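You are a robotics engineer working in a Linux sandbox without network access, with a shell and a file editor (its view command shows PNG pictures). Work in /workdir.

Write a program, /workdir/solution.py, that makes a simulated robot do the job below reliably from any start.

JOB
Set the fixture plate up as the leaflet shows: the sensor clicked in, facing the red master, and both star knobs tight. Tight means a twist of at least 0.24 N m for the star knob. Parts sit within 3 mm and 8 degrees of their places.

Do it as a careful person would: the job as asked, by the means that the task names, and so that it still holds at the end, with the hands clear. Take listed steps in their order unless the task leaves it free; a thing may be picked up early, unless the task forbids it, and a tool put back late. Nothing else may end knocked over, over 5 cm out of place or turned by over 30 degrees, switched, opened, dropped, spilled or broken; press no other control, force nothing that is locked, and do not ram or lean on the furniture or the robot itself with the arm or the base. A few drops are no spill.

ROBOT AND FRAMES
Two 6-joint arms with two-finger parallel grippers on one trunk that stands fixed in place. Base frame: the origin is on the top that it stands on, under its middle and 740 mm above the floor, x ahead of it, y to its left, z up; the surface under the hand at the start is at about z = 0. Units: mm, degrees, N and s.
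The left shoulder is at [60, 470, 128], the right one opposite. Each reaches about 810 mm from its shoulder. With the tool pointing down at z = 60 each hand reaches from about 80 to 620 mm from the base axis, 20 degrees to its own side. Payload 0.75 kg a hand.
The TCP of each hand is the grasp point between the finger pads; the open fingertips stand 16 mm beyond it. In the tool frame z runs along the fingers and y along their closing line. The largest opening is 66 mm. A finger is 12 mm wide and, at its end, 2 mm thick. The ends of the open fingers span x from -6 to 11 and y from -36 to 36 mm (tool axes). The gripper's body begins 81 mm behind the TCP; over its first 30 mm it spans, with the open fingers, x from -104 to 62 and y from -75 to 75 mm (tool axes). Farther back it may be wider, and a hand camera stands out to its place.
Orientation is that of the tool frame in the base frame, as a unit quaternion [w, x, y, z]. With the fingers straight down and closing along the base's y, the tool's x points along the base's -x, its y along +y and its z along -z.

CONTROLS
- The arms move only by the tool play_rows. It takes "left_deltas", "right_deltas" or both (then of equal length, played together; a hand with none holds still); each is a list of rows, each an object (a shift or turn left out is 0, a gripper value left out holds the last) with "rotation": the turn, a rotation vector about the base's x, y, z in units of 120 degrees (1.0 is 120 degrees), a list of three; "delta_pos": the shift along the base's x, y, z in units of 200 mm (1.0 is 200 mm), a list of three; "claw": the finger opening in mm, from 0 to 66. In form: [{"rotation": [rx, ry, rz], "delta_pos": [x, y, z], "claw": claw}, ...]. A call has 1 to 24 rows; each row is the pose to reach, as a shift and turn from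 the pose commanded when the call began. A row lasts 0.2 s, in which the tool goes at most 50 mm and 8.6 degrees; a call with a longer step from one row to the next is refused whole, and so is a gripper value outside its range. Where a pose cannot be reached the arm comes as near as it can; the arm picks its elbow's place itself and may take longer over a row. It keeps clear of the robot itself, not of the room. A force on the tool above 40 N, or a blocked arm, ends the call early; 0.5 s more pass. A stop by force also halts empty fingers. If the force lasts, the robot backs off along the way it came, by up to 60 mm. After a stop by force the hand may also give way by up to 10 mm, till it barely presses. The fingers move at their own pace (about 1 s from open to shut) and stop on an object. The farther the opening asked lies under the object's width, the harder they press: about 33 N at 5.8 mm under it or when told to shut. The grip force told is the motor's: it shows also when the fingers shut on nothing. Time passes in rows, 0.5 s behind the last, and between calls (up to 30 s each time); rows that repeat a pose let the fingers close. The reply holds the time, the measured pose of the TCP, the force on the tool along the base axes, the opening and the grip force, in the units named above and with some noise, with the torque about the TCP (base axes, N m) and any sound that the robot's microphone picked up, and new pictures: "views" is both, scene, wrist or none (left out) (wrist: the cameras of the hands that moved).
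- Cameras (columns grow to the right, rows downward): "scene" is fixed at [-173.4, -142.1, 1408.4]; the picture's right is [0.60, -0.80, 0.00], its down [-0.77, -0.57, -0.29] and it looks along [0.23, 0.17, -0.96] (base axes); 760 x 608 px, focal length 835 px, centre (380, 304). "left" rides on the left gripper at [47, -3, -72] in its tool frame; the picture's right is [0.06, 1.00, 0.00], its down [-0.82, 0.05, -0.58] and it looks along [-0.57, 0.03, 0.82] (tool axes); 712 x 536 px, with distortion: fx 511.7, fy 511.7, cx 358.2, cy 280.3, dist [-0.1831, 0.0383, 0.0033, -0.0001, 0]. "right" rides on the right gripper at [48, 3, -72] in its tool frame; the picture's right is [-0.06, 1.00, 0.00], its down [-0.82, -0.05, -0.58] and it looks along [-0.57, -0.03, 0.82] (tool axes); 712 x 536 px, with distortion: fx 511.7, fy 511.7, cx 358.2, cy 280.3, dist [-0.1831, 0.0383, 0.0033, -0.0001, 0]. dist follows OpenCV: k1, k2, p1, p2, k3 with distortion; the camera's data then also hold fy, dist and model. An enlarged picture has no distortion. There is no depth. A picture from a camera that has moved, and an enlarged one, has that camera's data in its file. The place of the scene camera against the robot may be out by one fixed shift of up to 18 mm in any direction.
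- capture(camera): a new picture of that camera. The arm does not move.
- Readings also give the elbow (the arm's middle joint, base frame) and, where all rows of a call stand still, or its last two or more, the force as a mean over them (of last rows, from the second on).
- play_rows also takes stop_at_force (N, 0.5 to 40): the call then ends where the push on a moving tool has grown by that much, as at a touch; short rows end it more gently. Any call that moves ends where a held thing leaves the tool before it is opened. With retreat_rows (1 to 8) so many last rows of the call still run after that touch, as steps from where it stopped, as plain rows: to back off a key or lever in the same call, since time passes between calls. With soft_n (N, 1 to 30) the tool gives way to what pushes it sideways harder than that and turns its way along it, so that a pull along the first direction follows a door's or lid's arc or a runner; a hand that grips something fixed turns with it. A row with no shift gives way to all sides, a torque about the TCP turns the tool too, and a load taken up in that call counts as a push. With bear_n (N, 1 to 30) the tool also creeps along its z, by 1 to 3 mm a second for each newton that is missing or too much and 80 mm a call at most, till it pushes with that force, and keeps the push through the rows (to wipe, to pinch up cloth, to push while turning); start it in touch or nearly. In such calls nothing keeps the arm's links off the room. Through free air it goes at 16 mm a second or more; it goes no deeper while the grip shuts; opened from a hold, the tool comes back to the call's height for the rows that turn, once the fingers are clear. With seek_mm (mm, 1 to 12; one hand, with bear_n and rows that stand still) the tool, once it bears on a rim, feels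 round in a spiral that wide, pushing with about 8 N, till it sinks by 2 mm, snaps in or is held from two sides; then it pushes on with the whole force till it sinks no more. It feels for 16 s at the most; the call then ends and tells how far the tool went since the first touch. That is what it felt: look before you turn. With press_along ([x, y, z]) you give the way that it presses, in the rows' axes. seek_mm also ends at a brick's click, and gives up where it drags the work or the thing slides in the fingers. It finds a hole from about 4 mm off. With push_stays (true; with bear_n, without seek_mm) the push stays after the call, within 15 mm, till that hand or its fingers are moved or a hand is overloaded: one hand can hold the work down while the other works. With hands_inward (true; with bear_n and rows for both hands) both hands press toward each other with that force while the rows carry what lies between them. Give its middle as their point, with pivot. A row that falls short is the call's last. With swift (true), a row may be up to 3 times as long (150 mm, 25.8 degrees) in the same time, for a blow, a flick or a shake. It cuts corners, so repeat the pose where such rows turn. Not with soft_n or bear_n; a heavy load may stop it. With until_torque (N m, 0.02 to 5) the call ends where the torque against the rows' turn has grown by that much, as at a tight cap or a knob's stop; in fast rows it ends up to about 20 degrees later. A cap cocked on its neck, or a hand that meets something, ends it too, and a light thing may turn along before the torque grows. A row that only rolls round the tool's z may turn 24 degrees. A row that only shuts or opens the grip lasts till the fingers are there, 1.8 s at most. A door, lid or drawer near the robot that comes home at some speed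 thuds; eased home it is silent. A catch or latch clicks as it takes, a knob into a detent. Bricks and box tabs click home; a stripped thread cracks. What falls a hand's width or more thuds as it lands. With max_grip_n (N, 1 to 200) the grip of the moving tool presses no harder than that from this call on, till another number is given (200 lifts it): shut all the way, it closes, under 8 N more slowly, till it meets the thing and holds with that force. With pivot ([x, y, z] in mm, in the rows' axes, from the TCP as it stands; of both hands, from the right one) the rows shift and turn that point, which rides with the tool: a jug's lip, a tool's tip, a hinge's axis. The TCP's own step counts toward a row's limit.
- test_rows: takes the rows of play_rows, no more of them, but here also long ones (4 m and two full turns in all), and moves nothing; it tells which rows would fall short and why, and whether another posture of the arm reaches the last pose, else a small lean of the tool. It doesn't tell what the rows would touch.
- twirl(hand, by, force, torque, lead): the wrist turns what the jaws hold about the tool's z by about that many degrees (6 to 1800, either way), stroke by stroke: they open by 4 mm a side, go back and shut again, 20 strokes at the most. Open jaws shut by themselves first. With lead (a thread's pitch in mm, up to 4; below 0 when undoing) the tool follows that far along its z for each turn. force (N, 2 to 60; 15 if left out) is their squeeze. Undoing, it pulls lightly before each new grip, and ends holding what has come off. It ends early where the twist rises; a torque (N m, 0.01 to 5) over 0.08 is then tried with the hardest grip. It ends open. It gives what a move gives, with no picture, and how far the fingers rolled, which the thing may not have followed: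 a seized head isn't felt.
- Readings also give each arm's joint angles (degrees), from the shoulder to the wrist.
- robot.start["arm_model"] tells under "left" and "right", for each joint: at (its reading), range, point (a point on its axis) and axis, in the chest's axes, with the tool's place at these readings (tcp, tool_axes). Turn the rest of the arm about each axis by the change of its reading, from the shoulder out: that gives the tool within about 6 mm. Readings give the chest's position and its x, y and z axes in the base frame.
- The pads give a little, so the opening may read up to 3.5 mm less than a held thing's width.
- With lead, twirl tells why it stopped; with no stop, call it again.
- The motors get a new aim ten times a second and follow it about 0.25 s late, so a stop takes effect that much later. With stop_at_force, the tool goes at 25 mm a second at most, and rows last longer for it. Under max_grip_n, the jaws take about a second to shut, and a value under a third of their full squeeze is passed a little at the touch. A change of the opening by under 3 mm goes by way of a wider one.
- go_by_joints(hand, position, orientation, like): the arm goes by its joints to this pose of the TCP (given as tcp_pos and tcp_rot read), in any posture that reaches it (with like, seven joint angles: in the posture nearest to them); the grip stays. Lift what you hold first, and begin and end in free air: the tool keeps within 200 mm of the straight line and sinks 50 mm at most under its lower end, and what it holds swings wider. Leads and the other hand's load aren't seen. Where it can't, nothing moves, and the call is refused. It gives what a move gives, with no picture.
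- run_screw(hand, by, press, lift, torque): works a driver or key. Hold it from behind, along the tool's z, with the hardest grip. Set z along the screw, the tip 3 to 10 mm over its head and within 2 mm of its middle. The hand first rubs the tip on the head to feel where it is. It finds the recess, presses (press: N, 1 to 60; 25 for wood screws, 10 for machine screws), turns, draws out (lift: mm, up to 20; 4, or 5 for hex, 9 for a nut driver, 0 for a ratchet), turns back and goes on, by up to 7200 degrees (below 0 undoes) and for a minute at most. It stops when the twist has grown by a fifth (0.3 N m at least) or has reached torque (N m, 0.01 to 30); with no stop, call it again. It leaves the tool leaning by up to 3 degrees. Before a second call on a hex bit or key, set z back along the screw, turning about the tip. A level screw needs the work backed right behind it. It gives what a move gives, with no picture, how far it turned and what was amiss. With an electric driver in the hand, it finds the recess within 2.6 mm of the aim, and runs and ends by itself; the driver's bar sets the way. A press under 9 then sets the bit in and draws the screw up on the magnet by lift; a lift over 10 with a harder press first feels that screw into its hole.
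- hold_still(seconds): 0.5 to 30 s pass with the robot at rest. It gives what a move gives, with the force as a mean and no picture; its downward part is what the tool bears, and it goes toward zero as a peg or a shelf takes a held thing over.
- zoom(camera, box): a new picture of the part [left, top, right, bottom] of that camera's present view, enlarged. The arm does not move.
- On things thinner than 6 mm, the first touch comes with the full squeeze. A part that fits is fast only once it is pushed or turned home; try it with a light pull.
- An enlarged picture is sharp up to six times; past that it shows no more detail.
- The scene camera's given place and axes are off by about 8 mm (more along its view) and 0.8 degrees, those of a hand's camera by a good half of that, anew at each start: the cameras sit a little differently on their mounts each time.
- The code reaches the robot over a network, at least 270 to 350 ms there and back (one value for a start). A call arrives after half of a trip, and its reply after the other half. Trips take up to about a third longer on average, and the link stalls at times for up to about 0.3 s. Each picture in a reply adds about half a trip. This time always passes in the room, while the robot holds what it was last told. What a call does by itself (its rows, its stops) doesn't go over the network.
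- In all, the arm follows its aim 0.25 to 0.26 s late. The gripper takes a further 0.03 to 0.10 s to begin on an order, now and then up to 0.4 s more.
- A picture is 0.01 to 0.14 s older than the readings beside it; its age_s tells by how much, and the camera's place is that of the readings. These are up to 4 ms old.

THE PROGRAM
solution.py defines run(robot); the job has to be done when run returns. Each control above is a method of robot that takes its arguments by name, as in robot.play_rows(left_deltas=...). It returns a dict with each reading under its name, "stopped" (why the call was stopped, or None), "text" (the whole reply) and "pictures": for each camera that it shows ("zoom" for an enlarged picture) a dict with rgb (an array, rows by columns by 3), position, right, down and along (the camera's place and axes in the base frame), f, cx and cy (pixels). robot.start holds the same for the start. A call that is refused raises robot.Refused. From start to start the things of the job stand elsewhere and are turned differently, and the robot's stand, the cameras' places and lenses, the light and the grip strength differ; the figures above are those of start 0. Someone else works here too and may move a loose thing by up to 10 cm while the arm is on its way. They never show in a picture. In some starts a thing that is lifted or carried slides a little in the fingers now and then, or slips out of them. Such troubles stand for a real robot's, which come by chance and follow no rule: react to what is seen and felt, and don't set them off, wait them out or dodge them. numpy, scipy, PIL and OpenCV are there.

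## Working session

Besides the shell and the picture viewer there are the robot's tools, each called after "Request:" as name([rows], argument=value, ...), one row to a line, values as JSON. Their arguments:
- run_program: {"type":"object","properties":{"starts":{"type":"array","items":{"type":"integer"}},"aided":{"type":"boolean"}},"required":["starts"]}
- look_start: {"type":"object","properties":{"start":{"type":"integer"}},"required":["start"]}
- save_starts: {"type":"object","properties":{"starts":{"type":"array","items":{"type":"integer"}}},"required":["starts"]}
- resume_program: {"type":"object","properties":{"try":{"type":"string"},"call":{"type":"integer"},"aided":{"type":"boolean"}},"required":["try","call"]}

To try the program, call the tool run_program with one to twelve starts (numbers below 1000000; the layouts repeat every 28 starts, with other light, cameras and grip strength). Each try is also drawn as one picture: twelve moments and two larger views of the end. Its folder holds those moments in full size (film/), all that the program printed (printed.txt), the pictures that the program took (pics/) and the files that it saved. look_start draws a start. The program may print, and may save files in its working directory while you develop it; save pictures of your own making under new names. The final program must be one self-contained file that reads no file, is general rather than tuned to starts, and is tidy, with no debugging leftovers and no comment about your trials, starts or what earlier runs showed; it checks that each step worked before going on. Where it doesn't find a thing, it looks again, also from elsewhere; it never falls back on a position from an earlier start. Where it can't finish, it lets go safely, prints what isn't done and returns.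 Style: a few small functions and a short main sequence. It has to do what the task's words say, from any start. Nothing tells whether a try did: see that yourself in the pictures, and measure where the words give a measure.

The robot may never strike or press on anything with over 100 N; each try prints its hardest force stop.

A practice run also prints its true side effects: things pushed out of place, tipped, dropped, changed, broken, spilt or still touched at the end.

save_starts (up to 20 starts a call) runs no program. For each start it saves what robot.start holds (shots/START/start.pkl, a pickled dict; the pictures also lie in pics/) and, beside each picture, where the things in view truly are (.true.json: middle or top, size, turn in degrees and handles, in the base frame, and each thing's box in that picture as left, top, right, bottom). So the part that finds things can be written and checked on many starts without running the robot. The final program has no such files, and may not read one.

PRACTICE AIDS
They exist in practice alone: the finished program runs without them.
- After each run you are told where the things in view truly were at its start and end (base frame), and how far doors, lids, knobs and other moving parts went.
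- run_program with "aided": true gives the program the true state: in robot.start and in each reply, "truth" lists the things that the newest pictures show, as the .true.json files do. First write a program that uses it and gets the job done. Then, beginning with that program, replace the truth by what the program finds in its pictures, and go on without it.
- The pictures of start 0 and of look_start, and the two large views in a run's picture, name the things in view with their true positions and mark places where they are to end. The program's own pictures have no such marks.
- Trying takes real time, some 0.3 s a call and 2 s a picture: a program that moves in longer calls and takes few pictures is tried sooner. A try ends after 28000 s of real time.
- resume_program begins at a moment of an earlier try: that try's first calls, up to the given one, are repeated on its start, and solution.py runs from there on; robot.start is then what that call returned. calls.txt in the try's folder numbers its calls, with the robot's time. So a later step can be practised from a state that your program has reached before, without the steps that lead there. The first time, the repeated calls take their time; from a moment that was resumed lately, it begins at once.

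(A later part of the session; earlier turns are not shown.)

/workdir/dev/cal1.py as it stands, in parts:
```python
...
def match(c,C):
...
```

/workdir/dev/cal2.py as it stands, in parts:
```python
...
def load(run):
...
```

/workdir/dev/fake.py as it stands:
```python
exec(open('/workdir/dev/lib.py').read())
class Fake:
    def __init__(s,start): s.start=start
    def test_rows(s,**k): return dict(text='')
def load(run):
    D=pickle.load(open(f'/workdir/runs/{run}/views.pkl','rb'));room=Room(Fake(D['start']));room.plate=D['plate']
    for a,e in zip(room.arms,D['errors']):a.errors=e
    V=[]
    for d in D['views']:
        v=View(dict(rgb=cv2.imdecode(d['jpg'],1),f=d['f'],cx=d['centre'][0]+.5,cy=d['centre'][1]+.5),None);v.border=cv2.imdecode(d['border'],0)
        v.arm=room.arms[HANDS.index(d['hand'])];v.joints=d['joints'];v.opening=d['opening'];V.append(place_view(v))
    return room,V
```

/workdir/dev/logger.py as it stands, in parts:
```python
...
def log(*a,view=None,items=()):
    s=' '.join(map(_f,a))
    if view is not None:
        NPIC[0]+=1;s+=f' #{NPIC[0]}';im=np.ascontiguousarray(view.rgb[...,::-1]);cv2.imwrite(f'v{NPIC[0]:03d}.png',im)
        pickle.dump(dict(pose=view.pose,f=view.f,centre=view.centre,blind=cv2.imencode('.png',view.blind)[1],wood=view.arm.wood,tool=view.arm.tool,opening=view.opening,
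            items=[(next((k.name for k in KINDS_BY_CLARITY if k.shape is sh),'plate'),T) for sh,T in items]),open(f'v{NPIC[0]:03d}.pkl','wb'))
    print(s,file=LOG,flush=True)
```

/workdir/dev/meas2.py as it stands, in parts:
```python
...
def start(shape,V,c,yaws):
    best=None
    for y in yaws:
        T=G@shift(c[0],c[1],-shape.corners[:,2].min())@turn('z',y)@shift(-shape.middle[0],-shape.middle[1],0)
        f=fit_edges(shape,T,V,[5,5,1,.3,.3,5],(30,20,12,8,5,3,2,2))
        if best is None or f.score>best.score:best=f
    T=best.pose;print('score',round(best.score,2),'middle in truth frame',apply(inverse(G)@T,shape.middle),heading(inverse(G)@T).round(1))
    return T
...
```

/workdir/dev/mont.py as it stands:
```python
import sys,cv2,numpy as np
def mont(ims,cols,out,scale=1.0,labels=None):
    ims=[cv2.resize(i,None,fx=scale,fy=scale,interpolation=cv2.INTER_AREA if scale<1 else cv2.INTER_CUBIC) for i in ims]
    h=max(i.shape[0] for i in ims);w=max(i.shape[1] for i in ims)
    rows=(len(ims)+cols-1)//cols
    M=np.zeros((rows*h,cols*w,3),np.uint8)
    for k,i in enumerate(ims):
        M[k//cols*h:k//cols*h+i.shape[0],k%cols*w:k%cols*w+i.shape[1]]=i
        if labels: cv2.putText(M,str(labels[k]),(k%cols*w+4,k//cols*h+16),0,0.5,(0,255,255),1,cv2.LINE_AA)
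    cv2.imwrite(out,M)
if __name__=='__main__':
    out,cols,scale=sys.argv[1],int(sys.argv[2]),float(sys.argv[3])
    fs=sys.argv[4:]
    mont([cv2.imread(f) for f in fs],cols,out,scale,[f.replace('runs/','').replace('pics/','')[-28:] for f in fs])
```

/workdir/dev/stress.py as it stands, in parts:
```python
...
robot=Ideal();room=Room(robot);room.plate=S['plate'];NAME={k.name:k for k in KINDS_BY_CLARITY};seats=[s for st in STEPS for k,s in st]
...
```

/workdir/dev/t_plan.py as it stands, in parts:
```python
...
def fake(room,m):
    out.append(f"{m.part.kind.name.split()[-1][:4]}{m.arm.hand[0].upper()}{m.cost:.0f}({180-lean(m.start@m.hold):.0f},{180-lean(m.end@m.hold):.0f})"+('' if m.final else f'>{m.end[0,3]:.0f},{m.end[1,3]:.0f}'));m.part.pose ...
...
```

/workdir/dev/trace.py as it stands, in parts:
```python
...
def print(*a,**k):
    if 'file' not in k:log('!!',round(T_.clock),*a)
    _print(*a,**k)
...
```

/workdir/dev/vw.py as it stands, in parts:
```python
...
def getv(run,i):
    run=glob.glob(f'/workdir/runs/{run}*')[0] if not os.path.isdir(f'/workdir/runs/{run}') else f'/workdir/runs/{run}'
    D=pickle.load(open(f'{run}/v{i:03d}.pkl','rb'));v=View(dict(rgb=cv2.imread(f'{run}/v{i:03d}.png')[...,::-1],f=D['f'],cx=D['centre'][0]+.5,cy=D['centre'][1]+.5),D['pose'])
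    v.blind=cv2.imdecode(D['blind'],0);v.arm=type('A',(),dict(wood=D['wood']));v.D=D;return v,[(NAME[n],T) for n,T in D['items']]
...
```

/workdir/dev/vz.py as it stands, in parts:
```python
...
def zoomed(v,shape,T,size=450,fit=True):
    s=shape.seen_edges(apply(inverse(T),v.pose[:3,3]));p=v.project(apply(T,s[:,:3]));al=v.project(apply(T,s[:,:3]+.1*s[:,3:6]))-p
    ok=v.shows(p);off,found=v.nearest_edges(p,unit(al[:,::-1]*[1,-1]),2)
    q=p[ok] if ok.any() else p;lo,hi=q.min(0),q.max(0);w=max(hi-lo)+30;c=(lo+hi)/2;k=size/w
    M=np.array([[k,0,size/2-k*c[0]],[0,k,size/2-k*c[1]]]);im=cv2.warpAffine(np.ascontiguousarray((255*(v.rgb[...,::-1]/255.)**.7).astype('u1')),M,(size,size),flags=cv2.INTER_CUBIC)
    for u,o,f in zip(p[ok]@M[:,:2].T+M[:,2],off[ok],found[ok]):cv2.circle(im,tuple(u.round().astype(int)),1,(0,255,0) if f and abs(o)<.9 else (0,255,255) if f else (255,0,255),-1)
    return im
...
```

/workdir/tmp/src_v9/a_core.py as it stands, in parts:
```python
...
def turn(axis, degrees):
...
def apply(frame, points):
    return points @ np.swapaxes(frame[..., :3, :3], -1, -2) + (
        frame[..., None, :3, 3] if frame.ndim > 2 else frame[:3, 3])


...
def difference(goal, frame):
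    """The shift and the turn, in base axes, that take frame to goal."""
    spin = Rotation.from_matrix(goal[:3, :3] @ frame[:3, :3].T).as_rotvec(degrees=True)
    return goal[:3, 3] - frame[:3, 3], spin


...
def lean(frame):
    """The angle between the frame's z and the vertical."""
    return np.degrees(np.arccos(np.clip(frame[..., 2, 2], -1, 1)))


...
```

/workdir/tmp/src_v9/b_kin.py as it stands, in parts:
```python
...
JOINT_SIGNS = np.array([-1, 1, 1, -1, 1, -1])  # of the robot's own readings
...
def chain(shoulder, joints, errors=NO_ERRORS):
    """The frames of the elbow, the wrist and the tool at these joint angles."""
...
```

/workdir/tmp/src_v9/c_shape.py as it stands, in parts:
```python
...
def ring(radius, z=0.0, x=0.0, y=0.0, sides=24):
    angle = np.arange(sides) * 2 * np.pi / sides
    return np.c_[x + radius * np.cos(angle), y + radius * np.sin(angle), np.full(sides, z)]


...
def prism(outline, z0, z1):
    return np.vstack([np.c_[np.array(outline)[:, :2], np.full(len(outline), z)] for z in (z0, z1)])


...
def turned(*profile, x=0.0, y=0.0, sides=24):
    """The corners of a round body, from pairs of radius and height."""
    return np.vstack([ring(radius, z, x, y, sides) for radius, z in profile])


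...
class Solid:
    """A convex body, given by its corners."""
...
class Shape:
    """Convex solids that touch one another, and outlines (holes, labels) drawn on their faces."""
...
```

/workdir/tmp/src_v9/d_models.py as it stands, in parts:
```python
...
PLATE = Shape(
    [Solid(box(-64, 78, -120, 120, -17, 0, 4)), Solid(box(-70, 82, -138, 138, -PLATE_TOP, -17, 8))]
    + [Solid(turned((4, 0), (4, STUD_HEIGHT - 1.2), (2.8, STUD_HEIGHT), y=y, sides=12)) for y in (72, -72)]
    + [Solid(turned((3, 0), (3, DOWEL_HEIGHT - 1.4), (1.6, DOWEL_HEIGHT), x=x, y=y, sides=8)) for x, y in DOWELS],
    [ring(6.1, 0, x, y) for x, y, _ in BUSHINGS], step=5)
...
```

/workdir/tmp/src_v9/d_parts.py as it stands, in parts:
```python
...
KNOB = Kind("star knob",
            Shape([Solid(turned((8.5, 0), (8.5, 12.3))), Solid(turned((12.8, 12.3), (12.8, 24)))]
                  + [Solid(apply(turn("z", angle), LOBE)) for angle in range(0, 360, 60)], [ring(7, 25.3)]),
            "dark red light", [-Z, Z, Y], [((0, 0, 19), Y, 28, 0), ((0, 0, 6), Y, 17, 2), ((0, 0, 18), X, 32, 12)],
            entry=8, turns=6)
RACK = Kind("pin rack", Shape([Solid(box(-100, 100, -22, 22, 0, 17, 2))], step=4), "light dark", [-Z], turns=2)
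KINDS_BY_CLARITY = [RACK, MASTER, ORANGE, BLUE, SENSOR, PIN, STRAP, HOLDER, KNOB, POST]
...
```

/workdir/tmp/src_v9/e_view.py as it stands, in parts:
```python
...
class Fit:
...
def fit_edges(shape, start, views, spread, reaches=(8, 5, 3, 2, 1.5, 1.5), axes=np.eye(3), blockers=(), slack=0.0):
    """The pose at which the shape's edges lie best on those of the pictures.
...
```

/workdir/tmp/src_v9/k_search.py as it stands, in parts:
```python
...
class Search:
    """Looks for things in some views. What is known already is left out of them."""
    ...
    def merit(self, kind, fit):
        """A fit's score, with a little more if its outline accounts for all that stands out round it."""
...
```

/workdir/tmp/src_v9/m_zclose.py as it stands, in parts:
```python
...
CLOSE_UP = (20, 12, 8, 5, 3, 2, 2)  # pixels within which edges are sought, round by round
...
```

```bash
cd /workdir; export OMP_NUM_THREADS=1 OPENBLAS_NUM_THREADS=1; cat dev/vz.py; cat dev/vw.py; sed -n 1,30p dev/lib.py | tail -22
```

```text
# zoomed overlays, samples coloured by match: run cols size ids
exec(open('/workdir/dev/vw.py').read().split("if __name__")[0])
def zoomed(v,shape,T,size=450,fit=True):
    s=shape.seen_edges(apply(inverse(T),v.pose[:3,3]));p=v.project(apply(T,s[:,:3]));al=v.project(apply(T,s[:,:3]+.1*s[:,3:6]))-p
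    ok=v.shows(p);off,found=v.nearest_edges(p,unit(al[:,::-1]*[1,-1]),2)
    q=p[ok] if ok.any() else p;lo,hi=q.min(0),q.max(0);w=max(hi-lo)+30;c=(lo+hi)/2;k=size/w
    M=np.array([[k,0,size/2-k*c[0]],[0,k,size/2-k*c[1]]]);im=cv2.warpAffine(np.ascontiguousarray((255*(v.rgb[...,::-1]/255.)**.7).astype('u1')),M,(size,size),flags=cv2.INTER_CUBIC)
    for u,o,f in zip(p[ok]@M[:,:2].T+M[:,2],off[ok],found[ok]):cv2.circle(im,tuple(u.round().astype(int)),1,(0,255,0) if f and abs(o)<.9 else (0,255,255) if f else (255,0,255),-1)
    return im
if __name__=='__main__':
    run,cols,size=sys.argv[1],int(sys.argv[2]),int(sys.argv[3]);ims=[]
    for i in sys.argv[4:]:
        v,it=getv(run,int(i));ims.append(zoomed(v,*it[0],size))
    mont(ims,cols,'/workdir/tmp/m.png',1,sys.argv[4:])
exec(open('/workdir/dev/lib.py').read())
NAME={k.name:k.shape for k in KINDS_BY_CLARITY};NAME['plate']=PLATE
def getv(run,i):
    run=glob.glob(f'/workdir/runs/{run}*')[0] if not os.path.isdir(f'/workdir/runs/{run}') else f'/workdir/runs/{run}'
    D=pickle.load(open(f'{run}/v{i:03d}.pkl','rb'));v=View(dict(rgb=cv2.imread(f'{run}/v{i:03d}.png')[...,::-1],f=D['f'],cx=D['centre'][0]+.5,cy=D['centre'][1]+.5),D['pose'])
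    v.blind=cv2.imdecode(D['blind'],0);v.arm=type('A',(),dict(wood=D['wood']));v.D=D;return v,[(NAME[n],T) for n,T in D['items']]
if __name__=='__main__':
    run,crop,cols,scale=sys.argv[1],int(sys.argv[2]),int(sys.argv[3]),float(sys.argv[4]);ims=[]
    for i in sys.argv[5:]:
        v,it=getv(run,int(i));ims.append(overlay(v,it,.8,crop if it and crop else None))
    mont(ims,cols,'/workdir/tmp/m.png',scale,sys.argv[5:])
import glob,os,sys,pickle,json,time
sys.path.insert(0,'/workdir/dev')
for _f in sorted(glob.glob('/workdir/src/*.py')): exec(compile(open(_f).read(),_f,'exec'))
np.set_printoptions(precision=2,suppress=True,linewidth=200)
from mont import mont
def overlay(view,items,gamma=.7,crop=None,scale=1):
    im=np.ascontiguousarray((255*(view.rgb[...,::-1]/255.)**gamma).clip(0,255).astype('u1'))
    if scale!=1: im=cv2.resize(im,None,fx=scale,fy=scale,interpolation=cv2.INTER_CUBIC)
    allp=[]
    for shape,T in items:
        s=shape.seen_edges(apply(inverse(T),view.pose[:3,3]))
        p=(view.project(apply(T,s[:,:3]))+.5)*scale-.5;allp.append(p)
        for u in p:
            if np.abs(u).max()<9000: cv2.circle(im,tuple((u*16).round().astype(int)),16,(0,255,0) ,-1,cv2.LINE_AA,4)
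    if crop:
        p=np.vstack(allp);c=((p.min(0)+p.max(0))/2).astype(int);im=cv2.getRectSubPix(im,(crop,crop),(float(c[0]),float(c[1])))
    return im
```

```bash
cd /workdir; export OMP_NUM_THREADS=1 OPENBLAS_NUM_THREADS=1; cat > tmp/s1.py <<'E'
exec(open('/workdir/dev/vz.py').read().split("if __name__=='__main__'")[0])
import re
KN={k.name:k for k in KINDS_BY_CLARITY}
R=[]
for d in sorted(glob.glob('/workdir/runs/02[789]_*')+glob.glob('/workdir/runs/030_*')):
    run=d.split('/')[-1]
    for l in open(d+'/log.txt'):
        m=re.match(r'  sight (0\.\d+) .* #(\d+)',l)
        if m and float(m[1])<.375:
            v,it=getv(run,int(m[2]));kind=KN[v.D['items'][0][0]];S=pickle.load(open(d+'/s01.pkl','rb'))
            known=[(PLATE,S['plate'])]+[(RACK.shape,T) for n,T,i in S['parts'] if n=='pin rack' and T is not None]
            me=Search([v],known).merit(kind,Fit(it[0][1],float(m[1]),0))
            R.append((me,f'{run[-3:]}#{m[2]} {m[1]} {me:.2f}',zoomed(v,*it[0],170)))
R.sort(key=lambda r:-r[0]);print(len(R))
mont([r[2] for r in R],9,'/workdir/tmp/m.png',1,[r[1] for r in R])
E
python3 tmp/s1.py
```

```text
48
```

View /workdir/tmp/m.png

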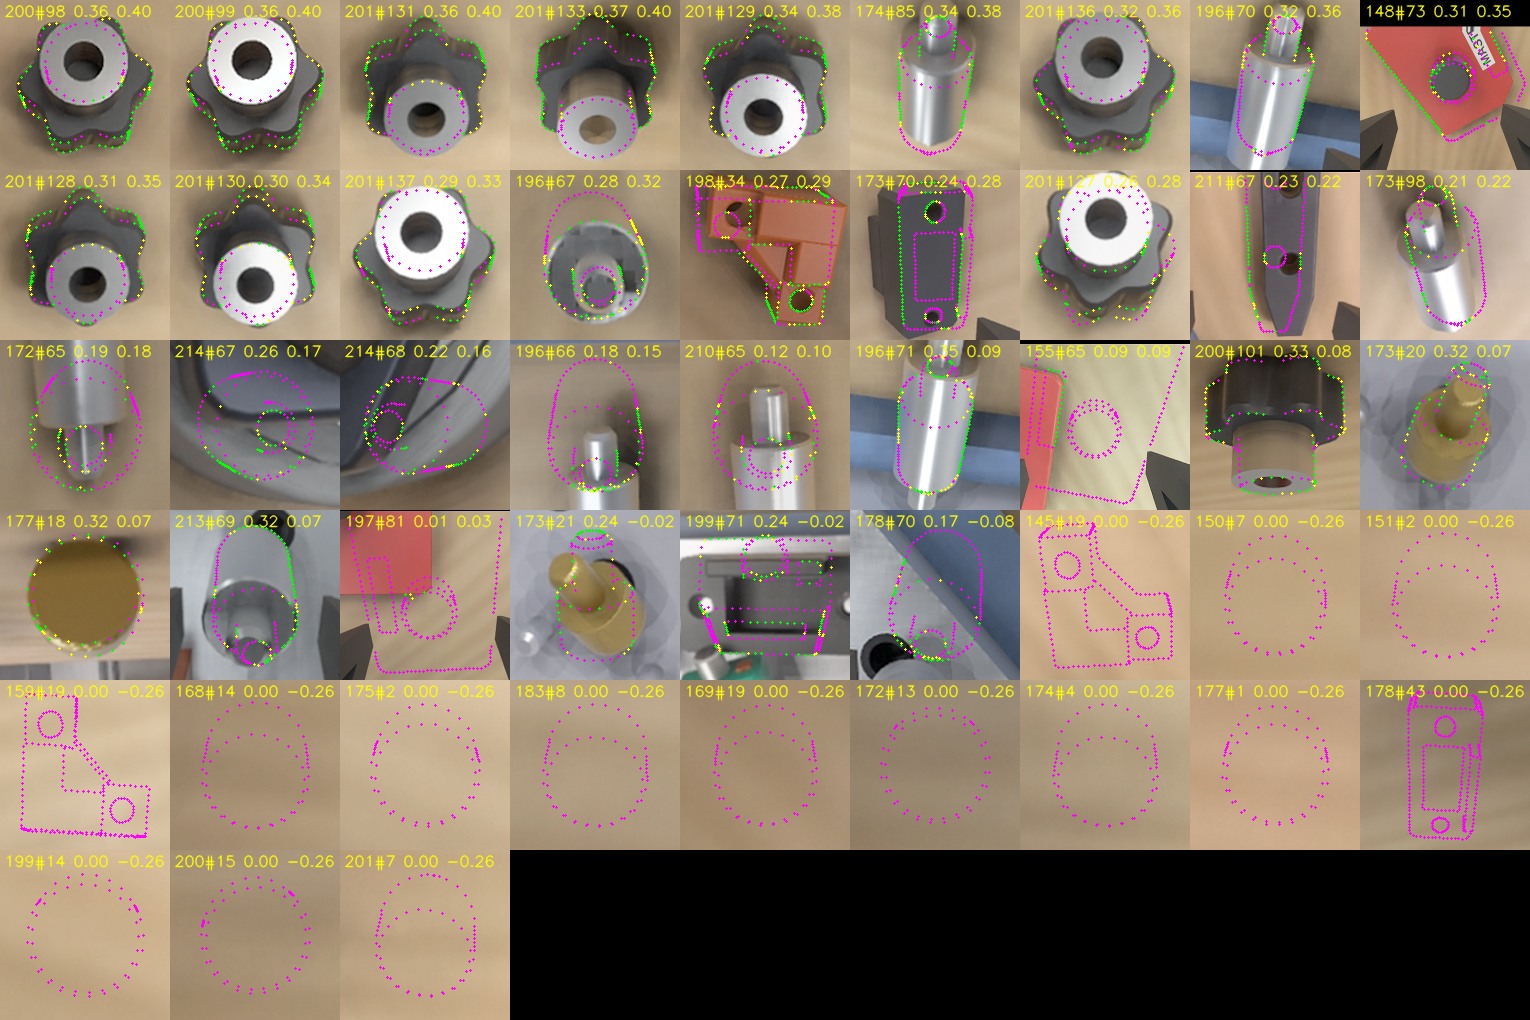

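```bash
cd /workdir; export OMP_NUM_THREADS=1 OPENBLAS_NUM_THREADS=1; cat > tmp/k1.py <<'E'
exec(open('/workdir/dev/vz.py').read().split("if __name__=='__main__'")[0])
import re
UPS,DN=[],[]
for d in sorted(glob.glob('/workdir/runs/030_*')):
    run=d.split('/')[-1];knob=False
    for l in open(d+'/log.txt'):
        if l.startswith('=='):knob='knob' in l
        m=re.match(r'  (sight|measure_load|check_seated) (0\.\d+) .* #(\d+)',l)
        if m and knob:
            v,it=getv(run,int(m[3]));(UPS if lean(it[0][1])<30 else DN).append((v,it[0][1],f'{run[-3:]}#{m[3]}'))
print(len(UPS),len(DN));UPS=UPS[::5]
def make(p):
    lobe=prism([*ring(p['lr'], x=p['tip']-p['lr'], sides=12)[[-2, -1, 0, 1, 2], :2], p['val']*np.array([.866,.5]), (6, 3), (6, -3), p['val']*np.array([.866,-.5])],p['z1'],p['z2'])
    return Shape([Solid(turned((p['hub'], p['z0']), (p['hub'], p['z1']))), Solid(turned((p['core'], p['z1']), (p['core'], p['z2'])))]+[Solid(apply(turn("z", a), lobe)) for a in range(0, 360, 60)], [ring(7, 25.3),ring(p['bore'],p['z0'])[::-1]])
def sc(sh,S):return np.mean([fit_edges(sh,T,[v],[3,3,1.5,1.5,1.5,4],CLOSE_UP[1:]).score for v,T,_ in S])
p=dict(hub=9.6,bore=4.,z0=0,z1=12.3,z2=24,core=12.8,lr=3.5,tip=16,val=12.4)
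if __name__=='__main__':
  print('old',sc(KNOB.shape,UPS),sc(KNOB.shape,DN))
  for k,vals in dict(hub=(9,9.3,9.6,10),bore=(3.6,4,4.3),z1=(11,11.7,12.3,13,14),core=(12.2,12.8,13.3),lr=(3,3.5,4.2),tip=(15.6,16,16.4)).items():
    res=[]
    for x in vals:
        sh=make({**p,k:x});res.append((sc(sh,UPS),sc(sh,DN)))
    p[k]=vals[np.argmax(np.sum(res,1))];print(k,vals,np.array(res).T.round(3).tolist(),flush=True)
  sh=make(p);print(p)
  F=[(v,fit_edges(sh,T,[v],[3,3,1.5,1.5,1.5,4],CLOSE_UP[1:]),n) for v,T,n in DN[::2][:12]+UPS[:3]]
  mont([zoomed(v,sh,f.pose,280) for v,f,n in F],5,'/workdir/tmp/m.png',1,[f'{n} {f.score:.2f}' for v,f,n in F])
E
python3 tmp/k1.py
```

```text
109 30
old 0.5835761646278749 0.40337275939015804
hub (9, 9.3, 9.6, 10) [[0.569, 0.572, 0.563, 0.553], [0.468, 0.572, 0.512, 0.421]]
bore (3.6, 4, 4.3) [[0.572, 0.572, 0.572], [0.529, 0.572, 0.643]]
z1 (11, 11.7, 12.3, 13, 14) [[0.544, 0.566, 0.572, 0.555, 0.522], [0.582, 0.617, 0.643, 0.631, 0.593]]
core (12.2, 12.8, 13.3) [[0.568, 0.572, 0.541], [0.633, 0.643, 0.617]]
lr (3, 3.5, 4.2) [[0.538, 0.572, 0.623], [0.617, 0.643, 0.661]]
tip (15.6, 16, 16.4) [[0.532, 0.623, 0.582], [0.602, 0.661, 0.535]]
{'hub': 9.3, 'bore': 4.3, 'z0': 0, 'z1': 12.3, 'z2': 24, 'core': 12.8, 'lr': 4.2, 'tip': 16, 'val': 12.4}
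```

View /workdir/tmp/m.png

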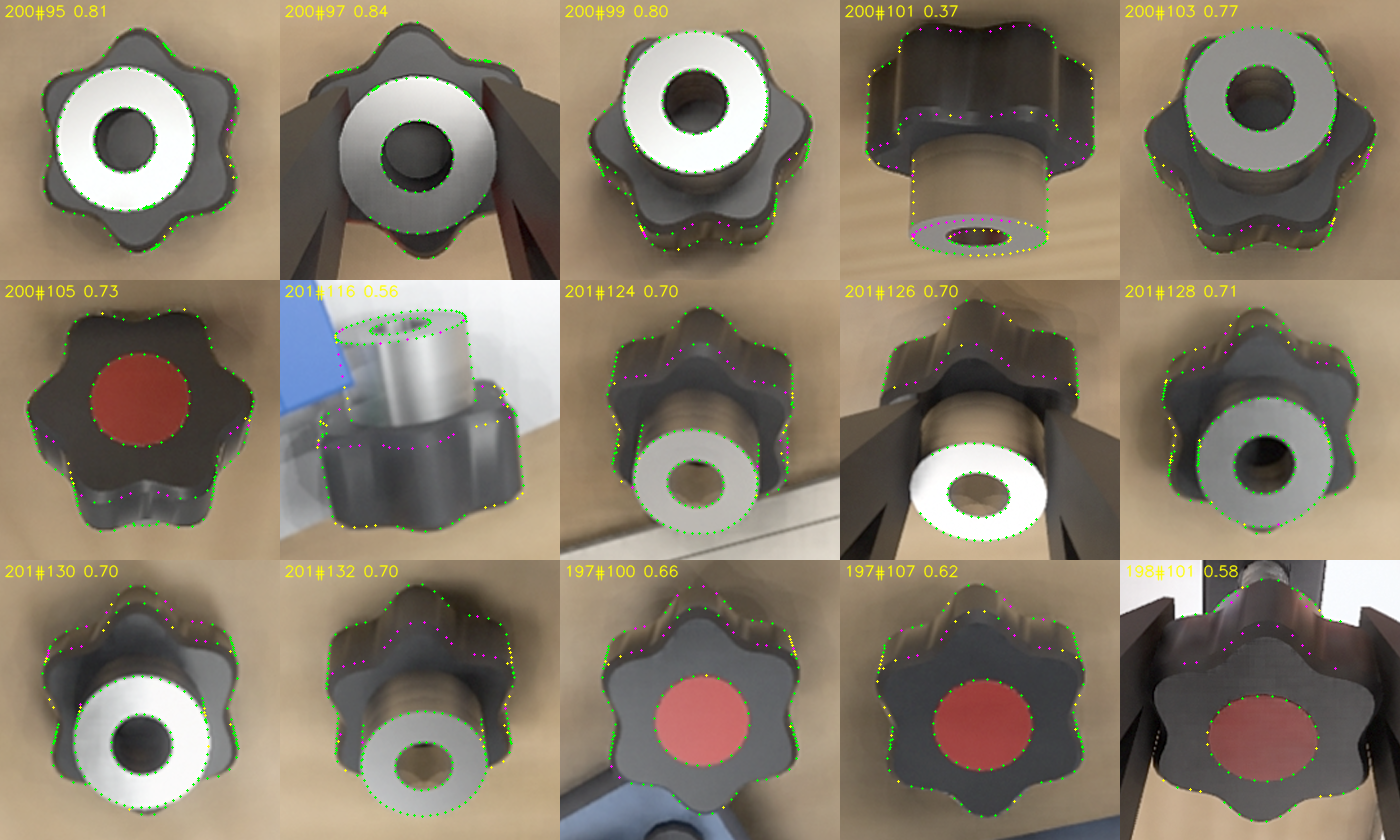

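```bash
cd /workdir; export OMP_NUM_THREADS=1 OPENBLAS_NUM_THREADS=1; cat > tmp/k2.py <<'E'
__name__='x'
exec(open('/workdir/tmp/k1.py').read())
p.update(hub=9.3,bore=4.3,lr=4.2)
for k,vals in dict(bore=(4.2,4.3,4.5),lr=(4.2,4.6,5.2),val=(12.4,12.8),hub=(9.2,9.3,9.4),z2=(23.5,24,24.4)).items():
    res=[]
    for x in vals:
        sh=make({**p,k:x});res.append((sc(sh,UPS),sc(sh,DN)))
    p[k]=vals[np.argmax(np.sum(res,1))];print(k,vals,np.array(res).T.round(3).tolist(),flush=True)
sh=make(p)
d=np.array([np.r_[difference(fit_edges(sh,T,[v],[3,3,1.5,1.5,1.5,4],CLOSE_UP[1:]).pose,fit_edges(KNOB.shape,T,[v],[3,3,1.5,1.5,1.5,4],CLOSE_UP[1:]).pose)] for v,T,_ in UPS]);print(d.mean(0),d.std(0))
E
python3 tmp/k2.py; cat dev/stress.py; python3 - <<'E'
exec(open('/workdir/dev/fake.py').read())
room,V=load('030_start196')
for a in room.arms:print(a.joints,np.delete(a.robot.start[a.hand+'_joint angles'],2)*JOINT_SIGNS,a.robot.start['arm_model'][a.hand]['range'])
print([k for k in a.robot.start])
E
```

```text
109 30
bore (4.2, 4.3, 4.5) [[0.623, 0.623, 0.623], [0.659, 0.661, 0.59]]
lr (4.2, 4.6, 5.2) [[0.623, 0.612, 0.547], [0.661, 0.62, 0.569]]
val (12.4, 12.8) [[0.623, 0.604], [0.661, 0.628]]
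hub (9.2, 9.3, 9.4) [[0.619, 0.623, 0.621], [0.594, 0.661, 0.691]]
z2 (23.5, 24, 24.4) [[0.629, 0.621, 0.577], [0.701, 0.691, 0.675]]
[ 0.11 -0.01  0.03  0.03 -0.22  0.  ] [0.18 0.16 0.23 0.44 0.31 0.3 ]
"""Runs solution.py's set_up on an ideal fake robot from a run's first state. usage: smoke.py run [sNN]"""
import sys,os,pickle,tempfile
seed=int(sys.argv[1]);sn='s01'
BASES=['022_start56','022_start57','022_start59','022_start60','022_start74','024_start123','024_start127','025_start131','025_start130','022_start64'];run_=BASES[seed%len(BASES)]
src=open('/workdir/tmp/sol_stress.py').read();os.chdir('/workdir/tmp');os.makedirs(f'stress_{seed}',exist_ok=True);os.chdir(f'stress_{seed}')
exec(compile(src,'solution.py','exec'))
D=pickle.load(open(f'/workdir/runs/{run_}/views.pkl','rb'));S=pickle.load(open(f'/workdir/runs/{run_}/{sn}.pkl','rb'))
class Ideal:
    class Refused(Exception):pass
    def __init__(s):
        s.start=D['start'];s.T={h:read_pose(s.start,h) for h in HANDS};s.w={h:66. for h in HANDS};s.clock=0;s.grip=20;s.move=None
    def reply(s,text='',stopped=None):
        r=dict(text=text,stopped=stopped,clock=s.clock,pictures={})
        for h in HANDS:
            r[h+'_tcp_pos']=s.T[h][:3,3];r[h+'_tcp_rot']=np.roll(Rotation.from_matrix(s.T[h][:3,:3]).as_quat(),1);r[h+'_width']=s.w[h];r[h+'_contact_force']=[0,0,0];r[h+'_ft_torque']=[0,0,0]
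            C=s.T[h]@room.arms[HANDS.index(h)].mount
            r['pictures'][h]=dict(s.start['pictures'][h],position=C[:3,3],right=C[:3,0],down=C[:3,1],along=C[:3,2])
        return r
    def test_rows(s,**k):return s.reply()
    def hold_still(s,**k):return s.reply()
    def twirl(s,**k):s.clock+=30;s.w[k['hand']]=64;return s.reply(stopped='the twist at the wrist rose to the torque asked for')
    def go_by_joints(s,hand,position,orientation,like=None):
        s.T[hand]=read_pose({hand+'_tcp_pos':position,hand+'_tcp_rot':orientation},hand);return s.reply()
    def play_rows(s,**k):
        h=next(h for h in HANDS if h+'_deltas' in k);rows=k[h+'_deltas'];T=last=s.T[h];arm=room.arms[HANDS.index(h)];text=''
        if not 1<=len(rows)<=24:raise s.Refused('rows')
        json.dumps(k)
        for r in rows:
            N=moved(T,np.array(r['delta_pos'])*200,np.array(r['rotation'])*120);by,spin=difference(N,last);last=N
            if norm(by)>50 or norm(spin)>(24 if abs(unit(spin)@N[:3,2])>.99 else 8.6):raise s.Refused(f'step {by} {spin}')
            if 'claw' in r:
                assert 0<=r['claw']<=66;s.w[h]=r['claw'] if r['claw']>0 else max(s.move.width-1,0)
        s.T[h]=last;s.clock+=.9+.2*len(rows)
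        if 'bear_n' in k and k['press_along'][2]<0 and arm.load and s.move.final:
            z=(s.move.end@inverse(arm.load.in_hand))[2,3]+(7 if arm.load.part.kind is KNOB else 0);s.T[h]=raised(last,z-arm.tool[2,3])
            if k['bear_n']>8 and arm.load.part.kind is SENSOR:text='heard: snap'
        return s.reply(text,'the torque grew by the amount asked' if k.get('until_torque',0)>.35 else None)
import json
robot=Ideal();room=Room(robot);room.plate=S['plate'];NAME={k.name:k for k in KINDS_BY_CLARITY};seats=[s for st in STEPS for k,s in st]
for a,e,w in zip(room.arms,S['errors'],S['wood']):a.errors=e;a.wood=w
room.parts=[Part(NAME[n],T,None if i is None else seats[i]) for n,T,i in S['parts']]
room.fixed=[(PLATE,room.plate)]+([] if S['leaf'] is None else [(LEAFLET,S['leaf'])])
rng=np.random.default_rng(seed)
for p in room.parts:
    if p.kind is not RACK:p.pose=None
for p in sorted(room.parts,key=lambda p:-p.kind.shape.radius):
    while p.pose is None:
        right=p.kind in(MASTER,STRAP,KNOB);xy=rng.uniform([0,-570 if right else -125],[520,105 if right else 570])
        if not 120<norm(xy-room.arms[int(right)].shoulder[:2])<690 or (xy[0]>485 and abs(xy[1])<150):continue
        rest=p.kind.rests[0 if rng.random()<.85 else rng.integers(len(p.kind.rests))]
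        T=shift(*xy)@turn('z',rng.uniform(0,360))@rest;g=room.space(p.kind.shape,T[None],[p],30)[0]
        if apply(inverse(next(at for sh,at in room.fixed if sh is LEAFLET)),T[:3,3])[0]>0 and abs(xy[1])<330:continue
        if g>5 and (g<18 or rng.random()<.25):p.pose=T
_pd=plan_drag
def plan_drag(room,part):
    m=_pd(room,part);log('plan_drag',part.kind.name,part.middle,lean(part.pose),m and m.cost)
    if m:T_.drags.append(m)
    return m
T_.drags=[];_dc=drag_clear
def drag_clear(room,parts):
    T_.drags.clear();_dc(room,parts);m=cheapest_move(T_.drags)
    if m:
        T=m.part.lost_at=moved(m.start,(m.end-m.start)[:3,3]*.75)
        if m.part.kind is STRAP and lean(T)>60 and abs(unit((m.end-m.start)[:3,3])@T[:3,2])>.6:m.part.lost_at=shift(*T[:2,3])@turn('z',heading(T))
def find_missing(room):
    for p in room.missing():p.pose,p.lost_at=p.lost_at,None
def fit_edges(shape,start,*a,**k):return Fit(start,.7,100)
def save_view(*a):return 0
def likeness(kind,fit,views):return fit.score
_co_=carry_out
def carry_out(room,move):robot.move=move;T_.costs.append(round(move.cost));_co_(room,move)
T_.costs=[]
_rf=reach_for
def reach_for(room,move):robot.move=move;return _rf(room,move)
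def get_bearings(room):
    for a in room.arms:room.park(a);room.look_from(a,a.tool)
Room=lambda robot:room
run(robot)

_print('seed',seed,run_,len(T_.costs),'moves, costs',sorted(T_.costs)[-4:])
[-14.6    3.26  82.52   0.13  95.08 -14.59] [-14.6   3.3  82.5   0.1  95.1 -14.5] [[-175.0, 175.0], [-104.0, 70.0], [0.0, 0.0], [2.0, 178.0], [-175.0, 175.0], [-105.0, 126.0], [-175.0, 175.0]]
[ 62.84  34.4   35.62  -0.01 111.    62.49] [-62.8  34.4  35.6  -0.1 111.  -62.5] [[-175.0, 175.0], [-104.0, 70.0], [0.0, 0.0], [2.0, 178.0], [-175.0, 175.0], [-105.0, 126.0], [-175.0, 175.0]]
['stopped', 'text', 'clock', 'left_tcp_pos', 'left_tcp_rot', 'left_contact_force', 'left_ft_torque', 'left_width', 'left_grasp_force', 'left_joint angles', 'left_elbow', 'right_tcp_pos', 'right_tcp_rot', 'right_contact_force', 'right_ft_torque', 'right_width', 'right_grasp_force', 'right_joint angles', 'right_elbow', 'chest position', 'chest axes', 'pictures', 'arm_model']
```

```bash
cd /workdir; export OMP_NUM_THREADS=1 OPENBLAS_NUM_THREADS=1; python3 - <<'E'
exec(open('/workdir/dev/fake.py').read())
room,V=load('030_start196')
for a in room.arms:
    m=a.robot.start['arm_model'][a.hand];e,w,t=chain(a.shoulder,a.joints)
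    mine=[Z,e[:3,1],w[:3,1],w[:3,2],(w@turn('z',a.joints[3]))[:3,1],t[:3,2]]
    print([round(float(np.dot(x,y)),2) for x,y in zip(np.delete(m['axis'],2,0),mine)])
E
grep -h '^bent' runs/02*/log.txt runs/030*/log.txt | head; grep -l 'out of reach' runs/02[5-9]*/log.txt runs/030*/log.txt; grep -h 'out of reach' runs/02[5-9]*/log.txt | grep short | cut -c1-260 | head
```

```text
[-1.0, 1.0, 1.0, -1.0, 1.0, -1.0]
[1.0, 1.0, 1.0, 1.0, 1.0, 1.0]
bent [63.5 25.3 51.9 -0.0 110.2 63.3]
bent [54.6 22.0 52.1 9.8 110.0 99.6]
bent [57.3 23.3 51.8 6.5 110.2 103.1]
bent [57.3 22.9 51.9 6.3 110.1 103.5]
bent [63.5 25.3 51.9 -0.0 110.2 63.3]
bent [63.4 25.0 52.9 0.0 109.9 63.1]
bent [63.3 25.3 52.7 0.1 110.1 63.0]
bent [55.3 26.0 52.0 0.0 110.0 54.9]
bent [53.9 44.5 52.6 11.8 106.6 150.7]
bent [-63.1 40.1 52.4 9.5 94.8 118.7]
runs/025_start126/log.txt
runs/027_start143/log.txt
runs/027_start145/log.txt
runs/027_start150/log.txt
runs/028_start148/log.txt
runs/028_start168/log.txt
runs/028_start214/log.txt
runs/029_start171/log.txt
runs/029_start172/log.txt
runs/029_start176/log.txt
runs/029_start177/log.txt
runs/029_start178/log.txt
runs/030_start196/log.txt
runs/030_start212/log.txt
  205 play_rows {} F [0.2 -0.6 0.5] w 65.90 q6 154.10 None left hand out of reach, approached as far as the arm can: row 16 (row 16: the arm can't take that pose from this posture; short by 18.0 mm and 3.0 degrees)
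  short [150.2 192.2 179.0] [-30.9 -9.6 -6.0] [-72.4 -30.0 50.6 17.3 95.0 154.1] left hand out of reach, approached as far as the arm can: row 16 (row 16: the arm can't take that pose from this posture; short by 18.0 mm and 3.0 degrees)
  203 play_rows {} F [0.5 -0.5 1.0] w 66.00 q6 -158.90 None right hand out of reach, approached as far as the arm can: row 13 (row 13: the arm would meet the robot's body; short by 24.0 mm and 6.0 degrees)
  short [-2.8 -70.9 3.4] [-22.5 -12.3 0.8] [121.8 28.3 52.1 -30.5 112.9 -158.9] right hand out of reach, approached as far as the arm can: row 13 (row 13: the arm would meet the robot's body; short by 24.0 mm and 6.0 degrees)
  204 play_rows {} F [-2.6 5.3 2.1] w 66.00 q6 -163.94 None right hand out of reach, approached as far as the arm can: row 2 (row 2: the arm would meet the robot's body; short by 15.0 mm and 5.0 degrees)
  short [6.3 -79.7 42.3] [-20.1 -9.3 5.3] [121.0 22.8 52.2 -29.2 112.4 -163.9] right hand out of reach, approached as far as the arm can: row 2 (row 2: the arm would meet the robot's body; short by 15.0 mm and 5.0 degrees)
  206 play_rows {} F [-3.5 4.9 1.5] w 66.00 q6 -163.96 None right hand out of reach, approached as far as the arm can: row 1 (row 1: the arm would meet the robot's body; short by 0.0 mm and 7.0 degrees)
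  short [-5.6 14.0 -16.3] [87.9 16.4 -143.4] [120.9 22.8 52.2 -29.0 112.4 -164.0] right hand out of reach, approached as far as the arm can: row 1 (row 1: the arm would meet the robot's body; short by 0.0 mm and 7.0 degrees)
  1606 play_rows {} [108.3 -485.5 285.4] [-56.8 -8.1 153.7] F [0.3 0.2 -3.9] w 66.10 q6 174.96 None right hand out of reach, approached as far as the arm can: row 18 (row 18: joint 6 at its end (1 is at the shoulder); short by 5.0 mm and 2.0 degrees)
  489 play_rows {} F [-0.1 -0.5 2.9] w 37.20 q6 -25.09 None left hand out of reach, approached as far as the arm can: row 2 (row 2: the arm would meet the robot's body; short by 9.0 mm and 0.0 degrees)
```

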